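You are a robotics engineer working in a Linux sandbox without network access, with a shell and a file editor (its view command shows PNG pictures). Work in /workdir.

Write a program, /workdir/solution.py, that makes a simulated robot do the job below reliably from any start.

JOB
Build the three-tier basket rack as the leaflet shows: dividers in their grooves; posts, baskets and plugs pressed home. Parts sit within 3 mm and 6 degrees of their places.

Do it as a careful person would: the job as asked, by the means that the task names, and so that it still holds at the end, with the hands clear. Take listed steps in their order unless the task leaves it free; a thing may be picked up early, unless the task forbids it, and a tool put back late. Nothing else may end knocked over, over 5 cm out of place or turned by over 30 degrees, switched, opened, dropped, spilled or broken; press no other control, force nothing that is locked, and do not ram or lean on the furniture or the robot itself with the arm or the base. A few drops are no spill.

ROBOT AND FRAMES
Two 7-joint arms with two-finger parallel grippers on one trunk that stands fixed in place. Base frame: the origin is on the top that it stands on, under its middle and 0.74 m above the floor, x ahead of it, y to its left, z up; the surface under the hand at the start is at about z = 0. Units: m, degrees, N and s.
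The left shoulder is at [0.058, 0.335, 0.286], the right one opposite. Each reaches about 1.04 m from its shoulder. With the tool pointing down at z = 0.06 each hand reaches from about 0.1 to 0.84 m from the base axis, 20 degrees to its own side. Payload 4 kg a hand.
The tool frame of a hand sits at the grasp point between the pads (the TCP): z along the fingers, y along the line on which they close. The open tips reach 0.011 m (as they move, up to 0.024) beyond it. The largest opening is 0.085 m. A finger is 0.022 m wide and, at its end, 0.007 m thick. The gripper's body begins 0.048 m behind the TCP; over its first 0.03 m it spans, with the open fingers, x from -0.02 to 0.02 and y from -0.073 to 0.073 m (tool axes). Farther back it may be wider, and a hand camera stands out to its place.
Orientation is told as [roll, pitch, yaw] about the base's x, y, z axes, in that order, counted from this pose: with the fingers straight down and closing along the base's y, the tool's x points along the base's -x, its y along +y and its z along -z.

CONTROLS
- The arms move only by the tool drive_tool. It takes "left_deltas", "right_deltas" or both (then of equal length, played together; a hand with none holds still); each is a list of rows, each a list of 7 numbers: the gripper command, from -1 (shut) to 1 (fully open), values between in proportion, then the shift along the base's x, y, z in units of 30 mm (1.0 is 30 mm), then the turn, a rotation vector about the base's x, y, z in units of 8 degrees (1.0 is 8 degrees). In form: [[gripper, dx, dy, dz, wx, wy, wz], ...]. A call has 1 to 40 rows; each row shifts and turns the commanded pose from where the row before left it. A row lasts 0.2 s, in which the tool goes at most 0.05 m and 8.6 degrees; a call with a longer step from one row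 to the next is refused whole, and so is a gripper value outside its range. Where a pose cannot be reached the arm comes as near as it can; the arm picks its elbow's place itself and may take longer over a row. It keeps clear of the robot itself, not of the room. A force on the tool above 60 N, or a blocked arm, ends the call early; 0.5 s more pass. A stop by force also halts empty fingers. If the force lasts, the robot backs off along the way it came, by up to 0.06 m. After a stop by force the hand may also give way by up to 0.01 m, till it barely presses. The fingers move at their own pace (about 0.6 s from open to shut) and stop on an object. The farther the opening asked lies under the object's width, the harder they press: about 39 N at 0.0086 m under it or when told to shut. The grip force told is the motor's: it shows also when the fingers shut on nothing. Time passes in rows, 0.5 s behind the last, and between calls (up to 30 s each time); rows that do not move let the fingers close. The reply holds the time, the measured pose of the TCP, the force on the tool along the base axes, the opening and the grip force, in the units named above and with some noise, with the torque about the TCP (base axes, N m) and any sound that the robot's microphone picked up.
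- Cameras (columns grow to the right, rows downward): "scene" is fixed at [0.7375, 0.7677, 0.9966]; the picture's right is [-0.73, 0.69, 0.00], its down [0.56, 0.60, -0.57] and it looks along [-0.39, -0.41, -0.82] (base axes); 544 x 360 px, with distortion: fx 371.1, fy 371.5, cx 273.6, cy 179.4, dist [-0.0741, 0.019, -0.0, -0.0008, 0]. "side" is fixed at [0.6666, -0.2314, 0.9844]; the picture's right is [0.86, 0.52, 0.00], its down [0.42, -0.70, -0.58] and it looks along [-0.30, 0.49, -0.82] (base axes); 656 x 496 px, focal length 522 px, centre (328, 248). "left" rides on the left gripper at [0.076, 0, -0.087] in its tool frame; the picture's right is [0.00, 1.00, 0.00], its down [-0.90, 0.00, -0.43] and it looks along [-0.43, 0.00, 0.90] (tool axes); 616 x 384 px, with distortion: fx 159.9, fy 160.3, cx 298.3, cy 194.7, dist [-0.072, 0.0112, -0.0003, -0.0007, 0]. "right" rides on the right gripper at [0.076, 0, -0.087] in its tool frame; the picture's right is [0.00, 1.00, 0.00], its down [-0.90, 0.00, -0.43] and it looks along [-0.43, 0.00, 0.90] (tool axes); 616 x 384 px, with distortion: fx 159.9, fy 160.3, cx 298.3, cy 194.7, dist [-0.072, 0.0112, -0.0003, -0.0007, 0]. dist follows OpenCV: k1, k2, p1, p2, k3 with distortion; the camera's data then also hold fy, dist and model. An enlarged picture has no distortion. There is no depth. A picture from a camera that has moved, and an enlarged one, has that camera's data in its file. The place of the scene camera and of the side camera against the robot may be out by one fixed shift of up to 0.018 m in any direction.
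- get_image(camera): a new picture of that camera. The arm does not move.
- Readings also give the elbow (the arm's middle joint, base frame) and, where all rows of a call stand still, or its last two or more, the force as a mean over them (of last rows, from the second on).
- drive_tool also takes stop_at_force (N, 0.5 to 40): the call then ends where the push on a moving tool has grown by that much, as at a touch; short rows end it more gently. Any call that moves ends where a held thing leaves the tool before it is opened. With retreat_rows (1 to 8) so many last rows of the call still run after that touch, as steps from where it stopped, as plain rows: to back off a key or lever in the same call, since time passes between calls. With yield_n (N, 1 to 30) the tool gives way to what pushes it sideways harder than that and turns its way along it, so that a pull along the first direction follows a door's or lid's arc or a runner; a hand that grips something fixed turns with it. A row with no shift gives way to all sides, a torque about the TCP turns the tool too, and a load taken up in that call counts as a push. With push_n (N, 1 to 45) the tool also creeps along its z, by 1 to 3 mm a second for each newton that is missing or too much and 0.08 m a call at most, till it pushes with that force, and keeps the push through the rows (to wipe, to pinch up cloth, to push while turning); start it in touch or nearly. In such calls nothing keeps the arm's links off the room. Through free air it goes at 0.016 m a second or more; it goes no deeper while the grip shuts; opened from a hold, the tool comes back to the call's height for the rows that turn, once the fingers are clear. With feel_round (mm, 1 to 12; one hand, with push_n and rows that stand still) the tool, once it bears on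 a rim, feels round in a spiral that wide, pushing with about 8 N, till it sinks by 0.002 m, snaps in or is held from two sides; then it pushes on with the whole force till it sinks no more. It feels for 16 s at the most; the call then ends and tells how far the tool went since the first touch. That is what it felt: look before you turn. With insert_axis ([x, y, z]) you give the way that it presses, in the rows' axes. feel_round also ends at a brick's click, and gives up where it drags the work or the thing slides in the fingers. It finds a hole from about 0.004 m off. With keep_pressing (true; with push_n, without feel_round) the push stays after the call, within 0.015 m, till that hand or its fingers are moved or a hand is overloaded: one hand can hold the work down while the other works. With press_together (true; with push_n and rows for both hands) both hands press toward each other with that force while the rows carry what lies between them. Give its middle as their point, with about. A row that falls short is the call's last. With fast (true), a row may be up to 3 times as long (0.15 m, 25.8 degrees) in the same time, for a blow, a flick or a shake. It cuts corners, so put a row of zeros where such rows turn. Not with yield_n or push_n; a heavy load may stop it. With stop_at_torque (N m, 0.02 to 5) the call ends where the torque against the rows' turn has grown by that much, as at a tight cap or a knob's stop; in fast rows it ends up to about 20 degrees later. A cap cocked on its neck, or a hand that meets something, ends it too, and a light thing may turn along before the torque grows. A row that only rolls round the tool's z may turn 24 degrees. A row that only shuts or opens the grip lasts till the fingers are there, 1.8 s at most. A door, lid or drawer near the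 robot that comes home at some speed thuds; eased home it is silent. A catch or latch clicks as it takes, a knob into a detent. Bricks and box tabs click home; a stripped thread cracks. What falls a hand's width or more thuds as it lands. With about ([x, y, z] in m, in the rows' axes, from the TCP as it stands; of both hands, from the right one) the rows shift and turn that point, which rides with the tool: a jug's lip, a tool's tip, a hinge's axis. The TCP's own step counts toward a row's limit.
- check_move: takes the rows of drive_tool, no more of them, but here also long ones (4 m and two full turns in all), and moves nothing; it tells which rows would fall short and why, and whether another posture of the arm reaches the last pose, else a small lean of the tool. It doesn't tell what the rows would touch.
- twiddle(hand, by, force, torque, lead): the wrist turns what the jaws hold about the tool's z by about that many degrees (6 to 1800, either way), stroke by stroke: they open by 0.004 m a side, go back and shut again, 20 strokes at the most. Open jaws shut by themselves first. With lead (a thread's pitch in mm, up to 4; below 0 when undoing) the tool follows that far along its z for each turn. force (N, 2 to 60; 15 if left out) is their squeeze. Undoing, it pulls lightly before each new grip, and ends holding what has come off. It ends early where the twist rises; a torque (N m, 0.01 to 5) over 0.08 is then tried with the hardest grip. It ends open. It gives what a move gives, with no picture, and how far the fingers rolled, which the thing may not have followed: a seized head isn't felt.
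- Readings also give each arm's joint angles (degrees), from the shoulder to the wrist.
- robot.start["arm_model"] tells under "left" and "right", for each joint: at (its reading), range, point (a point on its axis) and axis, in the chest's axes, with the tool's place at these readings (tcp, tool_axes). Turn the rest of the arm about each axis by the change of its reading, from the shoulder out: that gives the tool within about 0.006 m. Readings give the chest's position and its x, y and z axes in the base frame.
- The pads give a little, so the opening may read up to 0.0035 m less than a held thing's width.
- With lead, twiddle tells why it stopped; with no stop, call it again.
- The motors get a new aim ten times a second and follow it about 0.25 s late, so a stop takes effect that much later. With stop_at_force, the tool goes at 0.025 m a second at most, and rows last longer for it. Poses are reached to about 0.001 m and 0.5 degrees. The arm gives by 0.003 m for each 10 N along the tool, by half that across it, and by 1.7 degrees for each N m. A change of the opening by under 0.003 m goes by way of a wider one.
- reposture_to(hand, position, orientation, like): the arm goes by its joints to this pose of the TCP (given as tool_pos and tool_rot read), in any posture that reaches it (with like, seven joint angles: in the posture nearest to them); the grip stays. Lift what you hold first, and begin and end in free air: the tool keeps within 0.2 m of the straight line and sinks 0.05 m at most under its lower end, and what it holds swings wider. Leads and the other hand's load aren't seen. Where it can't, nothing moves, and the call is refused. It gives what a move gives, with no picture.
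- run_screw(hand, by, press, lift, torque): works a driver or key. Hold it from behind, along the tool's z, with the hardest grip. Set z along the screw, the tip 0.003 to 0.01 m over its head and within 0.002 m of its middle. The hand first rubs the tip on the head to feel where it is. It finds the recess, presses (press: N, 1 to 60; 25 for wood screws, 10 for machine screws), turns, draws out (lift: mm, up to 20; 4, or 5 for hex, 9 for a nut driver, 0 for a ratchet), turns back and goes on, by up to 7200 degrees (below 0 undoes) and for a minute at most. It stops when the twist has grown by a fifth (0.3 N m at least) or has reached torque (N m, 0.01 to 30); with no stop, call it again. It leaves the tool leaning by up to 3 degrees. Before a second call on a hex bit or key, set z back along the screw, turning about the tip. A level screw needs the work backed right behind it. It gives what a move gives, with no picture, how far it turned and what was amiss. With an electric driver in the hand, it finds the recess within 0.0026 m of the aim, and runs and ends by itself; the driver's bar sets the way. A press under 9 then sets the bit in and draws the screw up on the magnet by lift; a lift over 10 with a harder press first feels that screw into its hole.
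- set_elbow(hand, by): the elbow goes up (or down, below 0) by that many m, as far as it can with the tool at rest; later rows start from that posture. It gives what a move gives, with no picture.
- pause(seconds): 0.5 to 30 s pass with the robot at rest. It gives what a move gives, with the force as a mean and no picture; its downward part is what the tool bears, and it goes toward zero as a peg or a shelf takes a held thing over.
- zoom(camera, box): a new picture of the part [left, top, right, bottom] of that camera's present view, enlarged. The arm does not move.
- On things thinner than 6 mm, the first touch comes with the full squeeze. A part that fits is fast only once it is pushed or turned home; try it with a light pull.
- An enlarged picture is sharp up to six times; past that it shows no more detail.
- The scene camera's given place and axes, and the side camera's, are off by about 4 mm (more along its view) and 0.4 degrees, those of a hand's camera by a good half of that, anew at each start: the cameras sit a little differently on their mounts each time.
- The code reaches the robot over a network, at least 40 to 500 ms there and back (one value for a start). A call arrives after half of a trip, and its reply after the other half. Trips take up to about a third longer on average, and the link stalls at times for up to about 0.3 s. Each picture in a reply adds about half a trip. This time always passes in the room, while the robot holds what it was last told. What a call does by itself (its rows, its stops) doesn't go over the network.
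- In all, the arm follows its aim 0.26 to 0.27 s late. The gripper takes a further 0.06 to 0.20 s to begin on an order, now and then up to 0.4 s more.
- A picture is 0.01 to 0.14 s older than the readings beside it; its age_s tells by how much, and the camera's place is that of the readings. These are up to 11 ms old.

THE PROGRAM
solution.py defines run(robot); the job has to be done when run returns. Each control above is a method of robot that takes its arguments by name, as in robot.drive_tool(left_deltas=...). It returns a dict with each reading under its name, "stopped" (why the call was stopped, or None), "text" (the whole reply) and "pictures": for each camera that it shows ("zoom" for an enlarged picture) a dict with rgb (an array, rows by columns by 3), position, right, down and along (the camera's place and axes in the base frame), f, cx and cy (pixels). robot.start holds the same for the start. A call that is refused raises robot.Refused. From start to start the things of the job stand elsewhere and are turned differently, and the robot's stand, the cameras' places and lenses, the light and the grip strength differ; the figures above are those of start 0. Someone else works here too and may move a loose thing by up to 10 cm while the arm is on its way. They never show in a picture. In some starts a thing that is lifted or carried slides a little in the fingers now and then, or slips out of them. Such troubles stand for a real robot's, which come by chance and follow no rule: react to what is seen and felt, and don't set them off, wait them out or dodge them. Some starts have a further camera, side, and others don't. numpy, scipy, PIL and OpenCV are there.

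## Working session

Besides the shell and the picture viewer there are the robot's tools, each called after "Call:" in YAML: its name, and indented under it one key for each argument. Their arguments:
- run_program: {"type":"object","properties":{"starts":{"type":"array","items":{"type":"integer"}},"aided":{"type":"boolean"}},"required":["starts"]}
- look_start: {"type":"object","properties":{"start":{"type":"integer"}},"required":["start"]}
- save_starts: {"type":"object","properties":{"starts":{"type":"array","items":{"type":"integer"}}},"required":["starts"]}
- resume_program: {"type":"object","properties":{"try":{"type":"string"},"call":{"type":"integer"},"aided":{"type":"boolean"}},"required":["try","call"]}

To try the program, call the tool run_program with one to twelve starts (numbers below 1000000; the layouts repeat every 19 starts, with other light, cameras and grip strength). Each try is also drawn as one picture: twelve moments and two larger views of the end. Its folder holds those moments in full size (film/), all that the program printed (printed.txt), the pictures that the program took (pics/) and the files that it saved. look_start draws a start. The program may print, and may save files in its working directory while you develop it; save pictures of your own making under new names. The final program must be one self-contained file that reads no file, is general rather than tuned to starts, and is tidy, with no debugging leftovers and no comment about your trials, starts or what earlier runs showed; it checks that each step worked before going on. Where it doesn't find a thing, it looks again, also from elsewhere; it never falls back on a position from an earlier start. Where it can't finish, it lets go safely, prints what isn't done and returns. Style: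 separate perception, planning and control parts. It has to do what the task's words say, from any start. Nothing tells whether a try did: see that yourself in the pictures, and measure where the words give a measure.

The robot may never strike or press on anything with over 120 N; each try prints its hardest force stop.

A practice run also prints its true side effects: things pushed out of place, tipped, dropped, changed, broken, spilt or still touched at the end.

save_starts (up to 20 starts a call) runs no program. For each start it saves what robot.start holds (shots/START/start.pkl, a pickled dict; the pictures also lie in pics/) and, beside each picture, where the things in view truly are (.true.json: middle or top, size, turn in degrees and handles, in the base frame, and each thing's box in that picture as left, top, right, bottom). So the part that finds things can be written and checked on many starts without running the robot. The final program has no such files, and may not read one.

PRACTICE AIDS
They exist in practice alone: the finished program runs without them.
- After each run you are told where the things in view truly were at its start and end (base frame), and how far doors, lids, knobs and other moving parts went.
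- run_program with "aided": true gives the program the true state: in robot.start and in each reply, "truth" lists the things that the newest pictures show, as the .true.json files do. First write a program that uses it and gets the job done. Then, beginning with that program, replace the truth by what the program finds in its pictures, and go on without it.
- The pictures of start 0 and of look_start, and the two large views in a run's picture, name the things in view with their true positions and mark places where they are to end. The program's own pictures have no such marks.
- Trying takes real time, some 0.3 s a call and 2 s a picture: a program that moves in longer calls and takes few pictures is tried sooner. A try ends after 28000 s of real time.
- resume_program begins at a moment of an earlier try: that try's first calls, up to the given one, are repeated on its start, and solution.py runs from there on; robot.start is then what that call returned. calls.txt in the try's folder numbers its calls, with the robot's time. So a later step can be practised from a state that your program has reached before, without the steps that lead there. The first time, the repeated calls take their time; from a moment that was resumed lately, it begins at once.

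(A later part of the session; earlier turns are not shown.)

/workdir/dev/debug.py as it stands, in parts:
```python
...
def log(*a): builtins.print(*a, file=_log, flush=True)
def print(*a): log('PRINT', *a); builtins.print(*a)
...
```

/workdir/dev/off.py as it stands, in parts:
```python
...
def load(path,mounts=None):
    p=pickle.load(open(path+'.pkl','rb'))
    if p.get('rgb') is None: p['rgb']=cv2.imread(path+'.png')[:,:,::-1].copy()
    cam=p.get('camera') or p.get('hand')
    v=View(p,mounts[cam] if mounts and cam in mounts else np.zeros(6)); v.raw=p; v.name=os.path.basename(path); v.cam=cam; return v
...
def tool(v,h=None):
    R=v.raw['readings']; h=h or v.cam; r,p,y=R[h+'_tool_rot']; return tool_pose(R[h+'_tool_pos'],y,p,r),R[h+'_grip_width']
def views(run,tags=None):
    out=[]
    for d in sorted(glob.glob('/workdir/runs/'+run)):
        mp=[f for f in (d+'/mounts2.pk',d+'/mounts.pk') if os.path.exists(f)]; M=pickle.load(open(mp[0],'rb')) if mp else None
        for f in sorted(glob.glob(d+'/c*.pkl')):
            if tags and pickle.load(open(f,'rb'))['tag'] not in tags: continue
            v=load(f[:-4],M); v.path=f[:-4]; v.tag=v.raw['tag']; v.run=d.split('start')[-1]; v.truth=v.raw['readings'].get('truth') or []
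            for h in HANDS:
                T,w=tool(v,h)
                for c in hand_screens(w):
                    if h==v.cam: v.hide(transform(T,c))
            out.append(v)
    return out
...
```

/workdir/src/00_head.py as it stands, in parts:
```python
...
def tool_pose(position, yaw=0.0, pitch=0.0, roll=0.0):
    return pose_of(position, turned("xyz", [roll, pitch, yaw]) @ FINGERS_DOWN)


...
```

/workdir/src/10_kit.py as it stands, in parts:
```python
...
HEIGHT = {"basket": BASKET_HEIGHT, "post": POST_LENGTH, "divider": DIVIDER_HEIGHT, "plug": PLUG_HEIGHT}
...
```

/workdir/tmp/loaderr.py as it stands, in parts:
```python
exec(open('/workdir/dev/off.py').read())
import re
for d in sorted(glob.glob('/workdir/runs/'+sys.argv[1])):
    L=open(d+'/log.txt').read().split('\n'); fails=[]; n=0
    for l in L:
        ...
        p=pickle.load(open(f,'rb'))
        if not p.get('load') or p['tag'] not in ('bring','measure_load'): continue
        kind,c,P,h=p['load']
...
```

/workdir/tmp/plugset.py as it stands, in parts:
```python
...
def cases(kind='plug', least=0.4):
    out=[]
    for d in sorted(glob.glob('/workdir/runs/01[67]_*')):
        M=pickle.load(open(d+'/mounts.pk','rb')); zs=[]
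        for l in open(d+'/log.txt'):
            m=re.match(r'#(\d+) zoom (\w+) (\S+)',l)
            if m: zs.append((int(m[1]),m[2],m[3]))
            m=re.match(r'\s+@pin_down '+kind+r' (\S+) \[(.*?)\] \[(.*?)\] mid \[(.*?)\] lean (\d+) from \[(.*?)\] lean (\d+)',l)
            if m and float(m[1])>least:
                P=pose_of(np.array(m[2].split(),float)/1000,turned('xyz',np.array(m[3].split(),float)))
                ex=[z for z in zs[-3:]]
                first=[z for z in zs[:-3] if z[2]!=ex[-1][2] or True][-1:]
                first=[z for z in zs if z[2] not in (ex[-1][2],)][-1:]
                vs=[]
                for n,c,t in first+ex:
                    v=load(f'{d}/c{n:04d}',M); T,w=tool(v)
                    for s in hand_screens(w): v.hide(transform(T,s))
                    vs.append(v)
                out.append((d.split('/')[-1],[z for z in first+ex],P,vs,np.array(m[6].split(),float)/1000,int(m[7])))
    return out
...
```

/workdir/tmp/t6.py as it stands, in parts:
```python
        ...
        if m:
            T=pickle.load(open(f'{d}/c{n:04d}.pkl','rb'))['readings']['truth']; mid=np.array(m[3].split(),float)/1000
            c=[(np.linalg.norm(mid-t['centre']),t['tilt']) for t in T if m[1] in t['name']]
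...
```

```bash
cd /workdir && cat > tmp/bias.py <<'E'
exec(open('/workdir/dev/off.py').read())
import re
from collections import defaultdict
A=defaultdict(list)
for d in sorted(glob.glob('/workdir/runs/'+sys.argv[1])):
    S=defaultdict(list); n=None
    for l in open(d+'/log.txt'):
        m=re.match(r'#(\d+) zoom (\w+) (\S+)',l)
        if m: n,cam,tag=int(m[1]),m[2],m[3]; continue
        if l.startswith('#'): n=None
        if n is None: continue
        m=re.match(r'\s+@confirm True \[(.*?)\]',l) if tag=='confirm' else re.match(r'\s+@sight_basket (?:pink|yellow) \d+ \[(.*?)\]',l) if tag in('bring','inspect') else re.match(r'\s+@best post 0.[5-9]\d \[(.*?)\]',l) if tag=='measure_load' else None
        if not m: continue
        p=pickle.load(open(f'{d}/c{n:04d}.pkl','rb')); R=p['readings']; x=np.array(m[1].split(),float)/1000
        T=[(np.array(t['centre'])+(0,0,HEIGHT[k]/2),k) for t in R.get('truth') or [] for k in HEIGHT if k in t['name']]
        if not T: continue
        t,k=min(T,key=lambda t:np.linalg.norm(t[0]-x))
        if np.linalg.norm(t-x)>0.008: continue
        r,pp,y=R[cam+'_tool_rot']; e=(t-x)*1000@tool_pose((0,0,0),y)[:3,:3]*(1,1,-1)
        S[cam[0],tag[:4],k[:2]].append(e); A[cam[0],tag[:4],k[:2]].append(e)
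    print(d[-7:],' '.join(f"{k[1]}-{k[2]}{np.mean(v,0)[:2].round(1)}" for k,v in sorted(S.items()) if k[0]=='l' and len(v)>1).replace('[ ','[').replace('  ',' '))
for k,v in sorted(A.items()): print(k,len(v),np.mean(v,0).round(2),np.std(v,0).round(2))
E
python tmp/bias.py '01[78]*'
```

```text
_start0 brin-ba[-0.2 0.3] conf-ba[-0.1 0.9] conf-po[0.3 0.1] insp-ba[0.3 0.7] meas-po[0.3 -0.2]
_start1 brin-ba[0.1 -0.7] conf-ba[0.6 1.3] conf-po[0.5 -0.5] insp-ba[-0.3 -0.7] meas-po[0.5 -0.2]
start12 brin-ba[0.6 0.7] conf-ba[0.5 1.1] conf-po[1.5 0.6] insp-ba[0.4 -0.1] meas-po[1.7 0.8]
start14 brin-ba[0.4 -0.9] conf-ba[0.1 1.2] conf-po[0.9 -0.5] insp-ba[0.2 -0.2] meas-po[1. -0.4]
start16 conf-po[1. -0.] meas-po[0.5 0.5]
start17 brin-ba[0.3 -0.5] conf-po[-0.3 -0.7] insp-ba[-0.2 -0. ] meas-po[0. -0.5]
start18 brin-ba[0.8 -1.2] conf-po[0.6 -0.9] insp-ba[-0. -0.4] meas-po[0.4 -0.9]
_start2 brin-ba[0.3 0.5] conf-po[0.3 0.8] insp-ba[0.1 0.6] meas-po[0.6 0.3]
_start3 brin-ba[-0.4 0. ] conf-ba[-0.4 1.1] conf-po[0.2 0.2] insp-ba[0. 1.] meas-po[0.3 -0.5]
_start4 brin-ba[0.7 0.3] conf-ba[0.6 0.8] conf-pl[0.6 -0.9] conf-po[1.5 -0.1] insp-ba[0.8 -0.8] meas-po[1.7 -0.2]
_start8 brin-ba[-0. -1.3] conf-po[0.4 -0.3] insp-ba[-0.3 -0.1]
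_start9 brin-ba[0.5 -0.1] conf-po[0.2 -0.6] insp-ba[-0.3 -0.6] meas-po[0.8 -0.3]
start21 
start23 brin-ba[0.8 0.5] conf-ba[-0.2 0.1] conf-di[1.4 0.5] conf-pl[0.5 -0.2] conf-po[0.8 -0.4] insp-ba[0.5 0.2] meas-po[0.7 -0.2]
start24 brin-ba[0. 0.5] conf-ba[0.1 0.3] conf-di[1.1 1.3] conf-pl[0. 0.6] conf-po[1.5 0.6] insp-ba[0.2 -0. ] meas-po[1.3 0.3]
start25 brin-ba[0.2 0.4] conf-di[0.7 0.8] conf-pl[0.9 0.3] conf-po[1.4 0.5] insp-ba[-0.1 -0.3] meas-po[1.9 0.1]
start26 brin-ba[-0.6 -0.2] conf-ba[0.4 0.4] conf-di[1.1 -0.1] conf-pl[-0.5 0.1] conf-po[0.3 0.6] insp-ba[0.7 0.3] meas-po[0.3 -0.1]
start29 conf-di[2.5 0.5]
start30 brin-ba[0.4 -0. ] conf-di[1.9 0.1] conf-pl[-0.4 0.2] conf-po[0.5 -0.5] insp-ba[-0.2 0.1] meas-po[1.1 -0.6]
start31 brin-ba[-0.1 1. ] conf-ba[0.8 1.8] conf-di[0.1 0.2] conf-pl[-0.2 -0.1] conf-po[0.8 0.6] insp-ba[0.5 -0.2] meas-po[1.3 0.7]
start32 brin-ba[-0.3 0.4] conf-ba[-0.1 -0.2] conf-di[1.4 0.5] conf-pl[-0.6 0.2] conf-po[0.5 0. ] insp-ba[0.2 0. ] meas-po[0.8 0.3]
start34 brin-ba[0.3 -0.2] conf-di[2. 0.1] conf-pl[0.7 -0.4] conf-po[0.8 -0.5] insp-ba[0.8 0.4] meas-po[1. -0.]
start35 brin-ba[-0. -0.5] conf-ba[0.4 0.3] conf-di[2.1 -0. ] conf-pl[0.1 0.1] conf-po[1.1 -0.4] insp-ba[0.5 0.2] meas-po[1.2 -0.4]
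start37 brin-ba[0.2 -0.3] conf-ba[-0.  0.4] conf-di[1.7 -0.4] conf-pl[-0.  0.2] conf-po[0. -0.7] insp-ba[0.1 0.1] meas-po[-0. -0.3]
('l', 'brin', 'ba') 141 [ 0.14  0.07 -0.42] [0.81 0.81 0.44]
('l', 'conf', 'ba') 34 [0.24 0.71 0.  ] [0.71 0.94 0.  ]
('l', 'conf', 'di') 41 [1.44 0.29 0.43] [0.92 0.46 0.08]
('l', 'conf', 'pl') 22 [ 0.1  -0.    0.25] [0.6  0.59 0.14]
('l', 'conf', 'po') 133 [ 0.71 -0.02 -0.18] [0.68 0.63 0.12]
('l', 'insp', 'ba') 68 [ 0.24  0.03 -1.33] [0.58 0.77 0.48]
('l', 'meas', 'po') 99 [ 0.8  -0.07 -0.41] [0.87 0.53 0.65]
('r', 'brin', 'ba') 12 [-0.15 -1.39 -0.47] [1.06 0.95 0.34]
('r', 'conf', 'ba') 7 [-0.19  0.24  0.  ] [0.94 1.48 0.  ]
('r', 'conf', 'po') 38 [ 0.17 -0.54 -0.03] [0.79 0.93 0.16]
('r', 'insp', 'ba') 16 [-0.15 -0.26 -1.14] [0.85 1.18 0.54]
('r', 'meas', 'po') 28 [ 0.46 -0.19  0.14] [0.91 0.63 0.67]
```

```bash
cd /workdir && python - <<'E'
import glob,pickle,numpy as np,json
np.set_printoptions(suppress=True,precision=2,linewidth=200)
M={}
for d in sorted(glob.glob('runs/01[678]_*')):
    M[d.split('start')[-1]]=pickle.load(open(d+'/mounts.pk','rb'))
for h in ('left','right'):
    A=np.array([np.r_[m[h][:3]*1000,np.degrees(m[h][3:])] for m in M.values()]); print(h,len(A),A.mean(0),A.std(0))
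p=pickle.load(open('runs/018_start21/c0079.pkl','rb')); print({k:v for k,v in p.items() if k not in('readings','parts','rgb')})
E
```

```text
left 29 [ 0.4   1.62  0.82  0.13 -0.01  0.1 ] [1.37 1.7  2.2  0.14 0.15 0.14]
right 29 [ 0.4   0.34  1.12  0.03 -0.    0.09] [2.05 1.14 2.5  0.15 0.16 0.18]
{'position': array([0.49, 0.54, 0.17]), 'right': array([-0., -1., -0.]), 'down': array([-0.64,  0.  ,  0.77]), 'along': array([-0.77,  0.  , -0.64]), 'f': 315.2, 'cx': 503.1, 'cy': 315.5, 'age_s': 0.097, 'camera': 'left', 'tag': 'confirm', 'mount': array([-0.,  0.,  0.,  0., -0.,  0.]), 'load': None}
```

```bash
cd /workdir && for s in 24 25 26 29 31 34 35; do echo "$s: $(awk '/^#[0-9]+/{n=$1} /@entered/{ if ($3=="False"||f) {printf "%s %s %s %s %s %s %s; ", n, substr($2,1,2), substr($3,1,1), $5,$6,$7,$8}; f=($3=="False") }' runs/018_start$s/log.txt | sed 's/  */ /g' | cut -c1-900)"; done; sed -n '/@choose_grasp/,$p' runs/018_start29/log.txt | grep -E "^#(8[0-9]|9[0-2]) |TRUE|PRINT|@find|@inspect" | head -16 | cut -c1-200
```

```text
24: #267 po F [ 0.6 -1.1 10.5]; #278 po T [ 1.4 -1.4 0.7]; 
25: #139 po F [ 0.7 -0.2 11.; #150 po T [ 0.2 -0.2 0.3]; #264 po F [ 0.7 -0.7 11.1]; #274 po T [ 0.9 -0.6 0.1]; #329 ba F [1.2 0.4 7. ]; #337 ba T [ 0.3 -0.1 1.2]; 
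26: #201 po F [ 0.4 -0.7 12.2]; #214 po F [ 0.8 -0.3 8.6]; #218 po F [ 4. -0.2 8.8]; #222 po F [-2.7 -0.7 8.8] ; #226 po T [ 2.4 1.8 -2.5]; #371 pl F [-0.3 -1.7 8.8] ; #382 pl T [-1.2 -0.9 -1. ]; #402 pl F [0.9 0.6 9.2] ; #412 pl T [-1. 0.7 -2.9] ; 
29: #74 di F [-0.5 -0.3 48.6] ; #83 di F [ 0.3 0.1 48.; #86 di F [-0.3 -1.9 48.3] ; #89 di F [-0.4 1.8 48. ]; #100 di F [-0.1 -0.1 47.8] ; #103 di F [-0.1 -1.8 35.3] ; #106 di F [-0. 1.4 48. ]; #109 di F [-0.2 -4. 34.7] ; #112 di F [-0.6 4.1 34.1] ; #145 di F [ 0.1 0.1 54.7]; #154 di F [ 0.3 -0.2 48.4]; #157 di F [-0.1 -2.4 48. ]; #160 di F [ 0.8 2. 48.3]; #171 di F [ 0.2 -0.1 48.5]; #174 di F [-0. -2.2 48.6] ; #177 di F [-0.4 1.9 48.7] ; #180 di F [-0.6 -4. 35.6] ; #183 di F [-0.5 4.3 35.5] ; 
31: #203 po F [ 1.9 -0.5 11.2]; #214 po T [ 1.1 -0.7 -0.1]; 
34: #94 po F [ 0.2 -0.5 10.6]; #104 po T [ 0.3 -0.2 1.4]; 
35: #135 po F [ 0.9 -0.5 10.6]; #146 po F [ 0.9 -0.2 12.2]; #150 po F [ 4. -0.7 12.4]; #154 po F [-2.9 0.4 12.3] ; #158 po F [ 2. 2.3 12.; #162 po F [-1.1 -2.7 12.5] ; #166 po T [-1.4 2.1 1.2] ; #277 po F [ 1.7 -0. 10.1]; #287 po F [-0.3 0. 9. ]; #291 po F [ 3.9 -0.2 9.1]; #295 po F [-2.7 -0.4 9.1] ; #299 po F [2.4 2.3 9. ]; #303 po F [-0.6 -2.9 9.1] ; #307 po T [-1.1 1.7 -2.2] ; 
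      TRUE grey divider [0.219, 0.259, 0.088] yaw 90.0 tilt 1
PRINT divider on the blue basket: the divider slipped from the fingers
PRINT divider on the blue basket: the left arm was stopped: stopped (left hand): the held thing left the tool; the commanded pose is now the measured one
      TRUE grey divider [0.218, 0.259, 0.052] yaw 90.0 tilt 0
      TRUE grey divider [0.22, 0.259, 0.112] yaw 90.0 tilt 0
PRINT divider on the blue basket: the divider did not go in
#80 zoom right _side_view
#81 zoom left bring
#82 t=208.5 l repos err=[-0.1 -0.1 -0. ] dq=0.3 -> [0.2163, 0.259, 0.1278] [0.1, -24.9, 179.8] F[-0.6, 0.6, -0.5] T[0.04, -0.01, 0.02] w=0.0023 
#83 t=209.7 l drive g=-1.00 d=[  0.   0. -60.] stop=4 -> [0.2167, 0.2592, 0.1238] [0.1, -25.0, 179.8] F[0.9, -0.4, 1.0] T[0.03, -0.02, -0.02] w=0.0023 STOP:stopped in row 3 (left hand): the force on t
#84 t=210.8 l drive g=-1.00 d=[0. 0. 4.] stop=8 -> [0.2163, 0.2593, 0.1275] [-0.3, -24.6, -180.0] F[0.1, -0.1, -0.5] T[0.0, -0.02, -0.02] w=0.0023 
#85 t=211.6 l repos err=[ 0.  -0.2 -0. ] dq=0.4 -> [0.2164, 0.2569, 0.1278] [-0.3, -24.6, 180.0] F[1.2, 0.0, -0.3] T[0.01, 0.01, -0.03] w=0.0023 
#86 t=212.8 l drive g=-1.00 d=[  0.   0. -60.] stop=4 -> [0.2161, 0.2572, 0.1241] [-0.3, -24.6, -180.0] F[0.3, -0.6, 1.7] T[-0.02, 0.02, -0.02] w=0.0023 STOP:stopped in row 3 (left hand): the force on
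#87 t=213.7 l drive g=-1.00 d=[0.  0.  3.7] stop=8 -> [0.2161, 0.2571, 0.1269] [-0.3, -24.6, 180.0] F[0.0, -0.5, 0.3] T[0.04, 0.02, 0.01] w=0.0023 
#88 t=214.6 l repos err=[ 0.1 -0.4 -0. ] dq=0.4 -> [0.2165, 0.2607, 0.1278] [-0.3, -24.6, -180.0] F[0.6, 0.7, 0.2] T[-0.02, -0.02, -0.01] w=0.0023 
#89 t=215.8 l drive g=-1.00 d=[  0.   0. -60.] stop=4 -> [0.216, 0.2609, 0.1238] [-0.3, -24.6, -180.0] F[0.2, -0.6, 2.3] T[0.03, 0.02, 0.0] w=0.0023 STOP:stopped in row 3 (left hand): the force on the
```

```bash
cd /workdir && wc -l src/*.py && cat src/00_head.py src/10_kit.py
```

```text
   116 src/00_head.py
   162 src/10_kit.py
   265 src/20_perception.py
   356 src/25_edges.py
   584 src/30_planning.py
   216 src/40_control.py
   237 src/50_scout.py
   348 src/60_job.py
  2284 total
"""Builds the three-tier basket rack.

The parts of this file, in order: the kit's measures, perception, planning, control and the job.
Poses are 4 x 4 matrices in the base frame; lengths are in m, angles in degrees unless named otherwise.
"""
import heapq
import itertools
from collections import Counter
from contextlib import contextmanager
from copy import copy
from dataclasses import dataclass, field, replace

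import cv2
import numpy as np
from scipy.optimize import least_squares
from scipy.spatial.transform import Rotation

HANDS = ("left", "right")
UP = np.array([0.0, 0.0, 1.0])


class Trouble(Exception):
    """A step did not work."""


class Lost(Trouble):
    """A part is not where it was thought to be; it may be round the place."""

    def __init__(self, part, what, place=None):
        super().__init__(f"the {part.name} {what}")
        self.part, self.place = part, part.pose[:3, 3] if place is None else place


class Hopeless(Exception):
    """The job cannot go on."""


# ======================================================================================
# Poses
# ======================================================================================

def pose_of(position=(0, 0, 0), rotation=None):
    pose = np.eye(4)
    pose[:3, 3] = position
    if rotation is not None:
        pose[:3, :3] = rotation
    return pose


def turned(axes, angles):
    return Rotation.from_euler(axes, angles, degrees=True).as_matrix()


def level_pose(position, yaw=0.0):
    return pose_of(position, turned("z", yaw))


FINGERS_DOWN = np.diag([-1.0, 1.0, -1.0])


def tool_pose(position, yaw=0.0, pitch=0.0, roll=0.0):
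    return pose_of(position, turned("xyz", [roll, pitch, yaw]) @ FINGERS_DOWN)


def shifted(pose, shift):
    moved = pose.copy()
    moved[..., :3, 3] += shift
    return moved


def inverse(pose):
    return np.linalg.inv(pose)


def transform(pose, points):
    return np.asarray(points, float) @ pose[:3, :3].T + pose[:3, 3]


def nudged(pose, step):
    """The pose after a shift and a rotation vector (rad), both in its own axes."""
    return pose @ pose_of(step[:3], Rotation.from_rotvec(step[3:6]).as_matrix())


def yaw_of(pose):
    return bearing_of(pose[:3, 0])


def lean_of(pose):
    return np.degrees(np.arccos(np.clip(pose[2, 2], -1, 1)))


def angle_between(a, b):
    return np.degrees(Rotation.from_matrix(a[:3, :3].T @ b[:3, :3]).magnitude())


def gap_between(a, b):
    return np.linalg.norm(a[:3, 3] - b[:3, 3])


def unit(vectors):
    vectors = np.asarray(vectors, float)
    return vectors / np.maximum(np.linalg.norm(vectors, axis=-1, keepdims=True), 1e-12)


def bearing_of(direction):
    return np.degrees(np.arctan2(direction[1], direction[0]))


def lattice(*axes):
    return np.array(list(itertools.product(*axes)), float)


def box_corners(middle, half):
    return np.asarray(middle, float) + lattice((-1, 1), (-1, 1), (-1, 1)) * half


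# ======================================================================================
# The kit. Each part's frame sits in the middle of its top, z up, x along its long side.
# ======================================================================================

TABLE, BOARD = 0.0, 0.012
BLUE_TOP = BOARD + 0.060
RIM = (0.114, 0.068)
BASKET_HEIGHT = 0.048
SOCKETS = lattice((-0.110, 0.110), (-0.066, 0.066), (0,))
TIER = 0.105
POST_LENGTH, POST_RADIUS, SPIGOT = 0.105, 0.0085, 0.012
DIVIDER_HEIGHT = 0.049
PLUG_HEIGHT, PLUG_RADIUS, PLUG_DOME = 0.023, 0.010, 0.0125
HEIGHT = {"basket": BASKET_HEIGHT, "post": POST_LENGTH, "divider": DIVIDER_HEIGHT, "plug": PLUG_HEIGHT}
COUNT = {"basket": 3, "post": 8, "divider": 4, "plug": 4}

# Room that the arms keep out of, as boxes (pose, half sizes, rounding): the pole between the arms and the walls;
# and, counted from the blue basket, the leaflet that leans behind the kit and the empty strip in front of it.
ROOM = [(pose_of((0, 0, 0.5)), (0.01, 0.01, 0.5), 0.05), (pose_of((-0.73, 0, 0)), (0.5, 2, 2), 0), (pose_of((0, 1.5, 0)), (2, 0.5, 2), 0)]
ROUND_KIT = [(pose_of((-0.183, 0.31, 0.068), turned("y", -25)), (0.01, 0.22, 0.16), 0),
             (pose_of((0.182, -0.115, -0.053)), (0.013, 0.086, 0.007), 0)]

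# Solids as rounded boxes: middle, half sizes, rounding.
SOLIDS = {
    "basket": [((0, s * 0.071, -0.026), (0.115, 0.007, 0.022), 0) for s in (-1, 1)]
    + [((s * 0.115, 0, -0.024), (0.007, 0.078, 0.024), 0) for s in (-1, 1)]
    + [((0, 0, -0.046), (0.110, 0.066, 0.002), 0)],
    "post": [((0, 0, -POST_LENGTH / 2), (0, 0, POST_LENGTH / 2 - 0.006), POST_RADIUS)],
    "divider": [((0, 0, -0.031), (0.061, 0.0012, 0.018), 0), ((0, 0, -0.007), (0.018, 0.0012, 0.007), 0)],
    "plug": [((0, 0, -PLUG_HEIGHT / 2), (0, 0, 0.003), PLUG_RADIUS)],
    "leg": [((0, 0, -0.030), (0, 0, 0.020), 0.009), ((0, 0, -0.056), (0.008, 0.008, 0), 0.006)],
    "post holder": [((0, 0, -0.101), (0.014, 0.024, 0.006), 0.001)],
    "divider holder": [((0, 0, -0.040), (0.027, 0.008, 0.009), 0)],
    "ground": [((0, 0, -0.05), (1.5, 1.5, 0.05), 0)],
}


def _balls(points, radius):
    return np.column_stack([points, np.full(len(points), radius)])


# The same solids as balls (x, y, z, radius), for a part that is carried.
BALLS = {
    "basket": np.vstack([
        _balls(lattice(np.linspace(-0.114, 0.114, 13), (-0.070, 0.070), (-0.008,)), 0.008),
        _balls(lattice((-0.114, 0.114), np.linspace(-0.05, 0.05, 6), (-0.008,)), 0.008),
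        _balls(lattice(np.linspace(-0.099, 0.099, 11), np.linspace(-0.055, 0.055, 6), (-0.040,)), 0.008)]),
    "post": _balls(lattice((0,), (0,), np.linspace(-0.097, -0.008, 9)), POST_RADIUS),
    "divider": _balls(lattice(np.linspace(-0.057, 0.057, 11), (0,), (-0.045, -0.031, -0.017)), 0.004),
    "plug": _balls(lattice((0,), (0,), (-0.009, -0.014)), 0.009),
}


@dataclass(eq=False)
class Part:
    kind: str
    pose: np.ndarray
    colour: str = ""
    fitted: bool = False
    examined: bool = False

    @property
    def name(self):
        return f"{self.colour} {self.kind}".strip()

    @property
    def fallen(self):
        return lean_of(self.pose) > 35


def symmetries_of(kind):
    return np.array([level_pose((0, 0, 0), yaw) for yaw in range(0, 360, 15 if kind in ("post", "plug") else 180)])


def turned_like(kind, pose, other):
    """Of the poses that are the same for the part, the one nearest to another."""
    return min(pose @ symmetries_of(kind), key=lambda option: angle_between(option, other))


def misplacement(kind, pose, seat):
    """The most that a part is off a seat to the side, and the most that it is too high or too low."""
    marks = {"basket": SOCKETS, "divider": lattice((-0.055, 0.055), (0,), (-0.013, -0.045))}.get(kind, [(0, 0, 0), -HEIGHT[kind] * UP])
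    misses = transform(turned_like(kind, pose, seat), marks) - transform(seat, marks)
    return np.linalg.norm(misses[:, :2], axis=1).max(), np.abs(misses[:, 2]).max()


def is_home(kind, pose, seat):
    return np.less(misplacement(kind, pose, seat), (0.0045, 0.0025)).all()


def has_entered(kind, pose, seat):
    """A post may lean in its socket."""
    return np.less(misplacement(kind, pose, seat), (0.020 if kind == "post" else 0.007, 0.009)).all()


def flipped(kind, pose):
    """The pose, end for end, in which a part looks most like it does in this one."""
    return pose @ pose_of({"post": -POST_LENGTH, "divider": -0.062, "plug": -0.0117}[kind] * UP, turned("x", 180))


def middle_of(kind, pose):
    return transform(pose, (0, 0, -HEIGHT[kind] / 2))


def corners_of(kind, pose, margin=0.0):
    """The corners of the boxes that hold a part."""
    return transform(pose, np.vstack([box_corners(middle, np.add(half, rounding + margin)) for middle, half, rounding in SOLIDS[kind]]))


def laid(kind, yaw, surface):
    """The pose of a part that lies over the origin: a divider on its face, another with its x down."""
    rotation = turned("z", yaw) @ turned("x" if kind == "divider" else "y", 90)
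    rise = {"post": POST_RADIUS, "plug": PLUG_RADIUS, "divider": 0.0012}[kind]
    return pose_of((surface + rise) * UP + rotation[:, 2] * HEIGHT[kind] / 2, rotation)


def standing(kind, surface):
    """The poses, over the origin, in which a part may stand on a surface or in its holder."""
    top = surface + HEIGHT[kind] + (0.0025 if kind == "post" else 0)
    return [level_pose(top * UP, yaw) for yaw in np.arange(0, 180, 7.5 if kind == "divider" else 180)]


def upside_down(kind, surface):
    return [pose_of(surface * UP, turned("y", 180))] if kind == "plug" else []


def lying(kind, surface):
    """The poses, over the origin, in which a part may lie after a fall."""
    return [laid(kind, yaw, surface) for yaw in np.arange(0, 360, 20 if kind == "plug" else 7.5)] + upside_down(kind, surface)


@dataclass(eq=False)
class Slot:
    """A part's place in the frame of the basket that bears it; the part that is in it, and whether that is known to be home."""
    kind: str
    base: str
    pose: np.ndarray
    colour: str = ""
    part: Part = None
    done: bool = False

    @property
    def name(self):
        return f"{self.colour} {self.kind} on the {self.base} basket".strip()


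def leaflet():
    """The leaflet's steps after the first, which stands built; the slots of a step have no order."""
    def dividers(base, *places):
        return [Slot("divider", base, level_pose((x, 0, 0.004), 90)) for x in places]

    def corners(kind, base, rise):
        return [Slot(kind, base, pose_of(socket + rise * UP)) for socket in SOCKETS]

    def basket(colour, base):
        return [Slot("basket", base, pose_of(TIER * UP), colour)]

    return [dividers("blue", -0.040, 0.040), corners("post", "blue", POST_LENGTH - SPIGOT), basket("pink", "blue"),
            dividers("pink", 0), corners("post", "pink", POST_LENGTH - SPIGOT), basket("yellow", "pink"),
            dividers("yellow", 0), corners("plug", "yellow", PLUG_DOME)]
```

```bash
cd /workdir && cat src/60_job.py
```

```text
# ======================================================================================
# The job
# ======================================================================================

class Builder:
    """Takes the leaflet's steps."""

    ENTRY = {"post": SPIGOT, "plug": PLUG_HEIGHT - PLUG_DOME, "basket": 0.010, "divider": 0.045}
    MOST_FAILURES = 12

    def __init__(self, robot):
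        self.workshop = Workshop()
        self.station = Station(robot, self.workshop)
        self.scout = Scout(self.station, self.workshop)
        self.steps = leaflet()
        self.slots = [slot for step in self.steps for slot in step]

    @property
    def due_slots(self):
        """The open slots of the first step that is not done."""
        return next(filter(None, ([slot for slot in step if not slot.done] for step in self.steps)), [])

    @property
    def loaded_arm(self):
        return next((arm for arm in self.station.arms.values() if arm.load), None)

    def seat_of(self, slot):
        return self.workshop.basket(slot.base).pose @ slot.pose

    def build(self):
        self.scout.survey()
        failures, trouble = Counter(), None
        while slots := self.due_slots:
            try:
                if trouble:
                    self.recover(trouble, slots)
                elif any(slot.part for slot in slots):
                    self.secure(next(slot for slot in slots if slot.part))
                else:
                    self.fill_one(slots)
                trouble = None
            except Trouble as new:
                trouble = new
                print(f"{slots[0].name}: {trouble}")
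                failures[slots[0].name] += 1
                if failures[slots[0].name] > self.MOST_FAILURES:
                    raise Hopeless("a step keeps failing") from trouble

    def recover(self, trouble, slots):
        """Finds a lost part again. One with which the hand keeps failing is put down, and looked at anew."""
        if arm := self.loaded_arm:
            arm.load.doubts += 1
            if arm.load.doubts > 2:
                raise Lost(self.put_down(arm), "was put down")
        elif isinstance(trouble, Lost):
            self.workshop.parts.remove(trouble.part)
            part = self.scout.find(trouble.part.kind, trouble.part.colour, trouble.place, [self.seat_of(slot) for slot in slots])
            for slot in slots:
                if part and has_entered(part.kind, part.pose, self.seat_of(slot)):
                    slot.part = part

    def fill_one(self, slots):
        kind, colour, base = slots[0].kind, slots[0].colour, self.workshop.basket(slots[0].base)
        seats = [self.seat_of(slot) for slot in slots]
        if not self.loaded_arm:
            hand, grasp = self.choose_grasp(kind, colour, seats)
            if kind == "basket" and grasp.part.pose[2, 3] < base.pose[2, 3] + BASKET_HEIGHT:
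                self.check_tier(slots[0], hand, grasp)
            self.fetch(hand, grasp)
        if self.loaded_arm.load.hold.passing:
            self.hand_over(self.loaded_arm, seats)
        self.insert(self.loaded_arm, *self.bring(self.loaded_arm, base, slots))

    def check_tier(self, slot, hand, grasp):
        """Looks whether the tier under a basket's slot is whole, and aims the slot at the tops of its posts. The hand looks
        turned as it will hold the basket, so that its camera errs alike both times. If the basket had gone astray, it may
        have struck the dividers."""
        arm, base = self.station.arms[hand], self.workshop.basket(slot.base)
        posts, dividers = ([below for below in self.slots if (below.base, below.kind) == (slot.base, kind)] for kind in ("post", "divider"))
        load = Load(grasp.part, inverse(grasp.hold.pose), grasp.hold)
        tool = plan_seat(arm.planner, grasp.posture, load, [self.seat_of(slot)])[1] @ grasp.hold.pose
        poses = self.scout.measure_posts(base, [post.pose for post in posts], hand, yaw_of(tool))
        poses += [self.scout.inspect("divider", "", self.seat_of(divider)) for divider in dividers if grasp.part.examined]
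        for below, pose in zip(posts + dividers, poses):
            below.done = pose is not None and is_home(below.kind, pose, self.seat_of(below))
        if not all(below.done for below in posts + dividers):
            raise Trouble("a part under it is no longer home")
        slot.pose = fit_on_points(pose_of(TIER * UP), SOCKETS, transform(inverse(base.pose), np.array(poses)[:4, :3, 3]))

    # --- Taking a part ---

    def plan_taking(self, part, seats):
        """The hand and grasp that suit a part best, or None."""
        grasps = {hand: plan_grasp(arm.planner.alone(), arm.posture, part, seats) for hand, arm in self.station.arms.items()}
        for hand in sorted(filter(grasps.get, HANDS), key=lambda hand: grasps[hand].cost + 0.6 * self.station.is_parked(hand)):
            arm, grasp = self.station.arms[hand], grasps[hand]
            if arm.planner.alone().route(arm.posture, grasp.posture, grasp.hold.opening):
                return hand, grasp
        return None

    def choose_grasp(self, kind, colour, seats):
        """The hand and grasp for one of the loose parts."""
        if not self.workshop.loose(kind, colour) and not self.scout.find(kind, colour, None, seats):
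            raise Hopeless(f"a {colour or 'further'} {kind} is not to be seen")
        for part in self.workshop.in_turn(kind, colour):
            if plan := self.plan_taking(part, seats):
                return plan
        raise Lost(part, "cannot be taken where it is thought to be")

    def approach(self, hand, grasp, aside=0.0):
        """Brings the open hand to where it starts for a grasp, or so far beside that; gives the arm."""
        arm = self.station.use(hand)
        arm.set_opening(grasp.hold.opening)
        above = shifted(grasp.pose, grasp.retreat + aside * grasp.pose[:3, 1])
        arm.travel(above, arm.linkage.solve(above, near=grasp.posture)[0][0])
        return arm

    def fetch(self, hand, grasp):
        """Takes and lifts a loose part, after a last look at it."""
        part, kind = grasp.part, grasp.part.kind
        arm = self.approach(hand, grasp, 0.06 * (kind == "divider" and not part.examined))
        examined, part.examined = part.examined, False
        if not examined and not self.scout.confirm(hand, part):
            raise Lost(part, "is not where it was seen")
        load = self.grip(arm, grasp)
        self.workshop.vacant.append(Part(kind, part.pose))
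        arm.load, start = load, arm.pose
        if arm.probe(grasp.retreat, 12):
            arm.probe((start - arm.pose)[:3, 3], 4)
            self.let_go(arm, self.workshop.vacant.pop().pose, False)
            raise Lost(part, "does not come free")

    def grip(self, arm, grasp):
        """Moves the open fingers round a part and shuts them on it; gives the load."""
        hold, way = grasp.hold, -unit(grasp.retreat)
        arm.move_to(shifted(grasp.pose, grasp.retreat))
        goal = shifted(grasp.pose, -0.008 * hold.feels * way)
        arm.probe((goal - arm.pose)[:3, 3], 6)
        blocked = (goal - arm.pose)[:3, 3] @ way > 0.003
        if not blocked:
            if gap_between(goal, arm.pose) > 0.0012:
                arm.move_to(goal)
            if hold.feels:
                arm.probe(0.012 * way, 2.5)
            arm.set_opening(0)
        if blocked or abs(arm.opening - hold.width) > min(0.004, 0.6 * hold.width):
            width = arm.opening
            arm.planner.shunned.append(grasp.pose)
            arm.set_opening(hold.opening)
            arm.glide(grasp.retreat)
            raise Lost(grasp.part, "was missed: the fingers " + ("met something" if blocked else f"shut at {width * 1000:.0f} mm"))
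        miss = (inverse(arm.pose) @ grasp.pose)[:3, 3] * (1, 0, 1)
        return Load(grasp.part, shifted(inverse(hold.pose), miss), hold, int(lean_of(grasp.part.pose) > 2))

    def hand_over(self, giver, seats):
        """Passes a part that was picked up from a fall to the other hand, which takes it by its top."""
        taker, load = self.station.other(giver.hand), giver.load
        places = seats + [place.pose for place in self.workshop.stands(load.part.kind)]
        self.station.use(giver.hand)
        offer = plan_offer(giver.planner, taker.planner, giver.posture, taker.posture, load, places)
        if offer is None:
            raise Trouble(f"the hands cannot meet to pass the {load.part.name}")
        giver.travel(*offer)
        self.scout.measure_load(giver)
        planner = self.station.mind(taker.hand).planner
        grasp = plan_grasp(planner, taker.posture, load.part, seats, True) or plan_grasp(planner, taker.posture, load.part, places, True)
        if grasp is None:
            raise Trouble(f"the {taker.hand} hand cannot get at the {load.part.name}")
        taker.set_opening(grasp.hold.opening)
        taker.travel(shifted(grasp.pose, grasp.retreat), grasp.posture)
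        taken = self.grip(taker, grasp)
        giver.load, taker.load = None, replace(taken, doubts=1)
        giver.set_opening(load.hold.opening)
        giver.glide(-0.06 * giver.pose[:3, 2])

    # --- Putting it in ---

    def bring(self, arm, base, slots):
        """Carries the load above one of the slots; gives that slot and the part's pose in it."""
        kind = arm.load.part.kind
        for _ in range(3):
            plan = plan_seat(self.station.use(arm.hand).planner, arm.posture, arm.load, [self.seat_of(slot) for slot in slots])
            if plan is None:
                raise Lost(self.put_down(arm), f"cannot be brought to its place by the {arm.hand} hand")
            which, seat, posture = plan
            local, before = inverse(base.pose) @ seat, arm.load.pose
            arm.travel(shifted(seat @ inverse(before), HOVER[kind] * UP), posture)
            self.scout.measure_load(arm)
            if angle_between(before, arm.load.pose) < 5:
                break
        if kind != "basket":
            self.scout.measure_basket(base, self.station.cameras[arm.hand].view(transform(base.pose, HOLES), 2))
        return slots[which], base.pose @ local

    def touch_down(self, arm):
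        return arm.probe(-(self.ENTRY[arm.load.part.kind] + 0.015) * UP, 4)

    def goes_in(self, arm, seat, snaps):
        """Lowers the load onto its place in the rack, and tells whether it is in. A basket is rubbed round on the posts
        until it sinks; a post or plug is pressed."""
        kind = arm.load.part.kind
        if kind == "basket":
            arm.push_down(3)
            for radius in (0.0015, 0.0025, 0.0035):
                if arm.load_pose[2, 3] - seat[2, 3] > 0.005:
                    arm.rub(radius, 3)
            self.scout.measure_load(arm)
        elif not self.touch_down(arm):
            return False
        elif kind != "divider":
            arm.push_down(14)
        most = {"basket": 0.006, "divider": 0.008}.get(kind, 0.005)
        return self.station.link.snaps > snaps or misplacement(kind, arm.load_pose, seat)[1] < most

    def feel_into(self, arm, seat, doubts, goes_in):
        """Tries the load at a seat and round it until it goes in, or is caught there; tells whether it did."""
        kind = arm.load.part.kind
        clear = self.ENTRY[kind] + 0.007
        for offset in search_pattern(kind, seat, doubts):
            start = shifted(seat @ inverse(arm.load.pose), offset + clear * UP)
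            arm.move_to(start, 0.0007)
            if goes_in() or arm.probe((start - arm.pose)[2, 3] * UP, 8):
                return True
        arm.glide((HOVER[kind] - clear) * UP)
        return False

    def insert(self, arm, slot, seat):
        """Sets the load into its place and lets go of it there. Only what has snapped home is done with."""
        snaps = self.station.link.snaps
        if not self.feel_into(arm, seat, arm.load.doubts, lambda: self.goes_in(arm, seat, snaps)):
            raise Trouble(f"the {arm.load.part.name} did not go in")
        slot.part = self.let_go(arm, seat, True)
        slot.done = slot.kind in ("post", "plug") and self.station.link.snaps > snaps

    def let_go(self, arm, pose, fitted):
        part, hold, arm.load = arm.load.part, arm.load.hold, None
        part.pose, part.fitted = pose, fitted
        arm.set_opening(hold.opening)
        arm.glide(HOVER[part.kind] * UP)
        return part

    def secure(self, slot):
        """Makes sure by sight and by pressing on it that the part in a slot is home."""
        part, slot.part = slot.part, None
        kind, seat = part.kind, turned_like(part.kind, self.seat_of(slot), part.pose)
        part.fitted, height = False, np.inf
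        for _ in range(4):
            pose = self.scout.inspect(kind, part.colour, seat)
            if pose is None:
                raise Lost(part, "is not in its place")
            part.pose, part.examined = pose, True
            if not has_entered(kind, pose, seat):
                break
            if (height < 0.0015 and lean_of(pose) < 1.5) or (is_home(kind, pose, seat) and (height < 0.004 or kind == "divider")):
                part.pose, part.fitted, part.examined = shifted(seat, (pose - seat)[:3, 3] * (1, 1, 0)), True, False
                slot.part, slot.done = part, True
                return
            if kind == "post" and lean_of(pose) > 1.5:
                self.set_straight(part, seat)
            height = self.press(part, seat[2, 3] - pose[2, 3], self.workshop.basket(slot.base))
        raise Trouble(f"the {part.name} is not home")

    def set_straight(self, post, seat):
        """Grips a post that leans in its socket, and stands it upright."""
        plan = self.plan_taking(post, [seat])
        if plan is None:
            raise Trouble("no hand can get at a post that leans")
        arm, grasp = self.approach(*plan), plan[1]
        load = self.grip(arm, grasp)
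        post.pose = level_pose((*seat[:2, 3], post.pose[2, 3]), yaw_of(post.pose @ grasp.turn))
        try:
            arm.move_to(post.pose @ inverse(load.pose))
        finally:
            arm.set_opening(grasp.hold.opening)
            arm.glide(grasp.retreat)

    def press(self, part, sink, base):
        """Presses a finger tip on the middle of a part that should sink by so much; gives how far it stayed above that."""
        place, retreat = transform(part.pose, (0, 0, FLOOR_LEVEL if part.kind == "basket" else 0)), 0.035 * UP
        plans = {hand: plan_press(arm.planner.alone(), arm.posture, place, retreat, [part, base])
                 for hand, arm in self.station.arms.items()}
        hand = min(HANDS, key=lambda hand: plans[hand][0] + 1.5 * self.station.is_parked(hand) if plans[hand] else np.inf)
        if plans[hand] is None:
            raise Trouble(f"no hand reaches the top of the {part.name}")
        _, goal, posture = plans[hand]
        arm = self.station.use(hand)
        arm.set_opening(0)
        arm.travel(shifted(goal, retreat), posture)
        touched = arm.probe(-retreat + (sink - 0.004) * UP, 3)
        if touched:
            arm.push_down(14)
        height = arm.pose[2, 3] - goal[2, 3] - sink
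        arm.glide(retreat + 0.02 * UP)
        return height if touched else np.inf

    # --- Letting go without a result ---

    def put_down(self, arm):
        """Sets the load where such a part stood; one that is not yet held by its top goes back where it lay."""
        kind = arm.load.part.kind
        places = self.workshop.vacant[-1:] if arm.load.hold.passing else self.workshop.stands(kind)
        plan = places and plan_seat(self.station.use(arm.hand).planner, arm.posture, arm.load, [place.pose for place in places])
        if not plan:
            raise Trouble(f"there is no place to put the {arm.load.part.name} down")
        which, seat, posture = plan
        arm.travel(shifted(seat @ inverse(arm.load.pose), HOVER[kind] * UP), posture)
        most = 0.005 if kind in ("post", "divider") else np.inf
        if not self.feel_into(arm, seat, 2, lambda: self.touch_down(arm) and arm.load_pose[2, 3] - seat[2, 3] < most):
            raise Trouble(f"the {arm.load.part.name} did not go back into its holder")
        self.workshop.vacant.remove(places[which])
        return self.let_go(arm, seat, False)

    def lower(self, arm):
        """Lowers the load where it is, until something bears it."""
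        for _ in range(4):
            if arm.probe(-0.12 * UP, 4):
                break
        self.let_go(arm, arm.load_pose, False)

    def finish(self):
        """Leaves both hands empty and clear of the work."""
        for release in (self.put_down, self.lower):
            if self.loaded_arm:
                with reporting():
                    release(self.loaded_arm)
        for hand in HANDS:
            with reporting():
                self.station.park(hand)


@contextmanager
def reporting():
    try:
        yield
    except (Trouble, Hopeless) as trouble:
        print(f"Stopped: {trouble}.")


def run(robot):
    builder = Builder(robot)
    with reporting():
        builder.build()
    builder.finish()
    for slot in builder.slots:
        if not slot.done:
            print(f"Not done: the {slot.name}.")
    if not builder.due_slots:
        print("The rack is built.")
```

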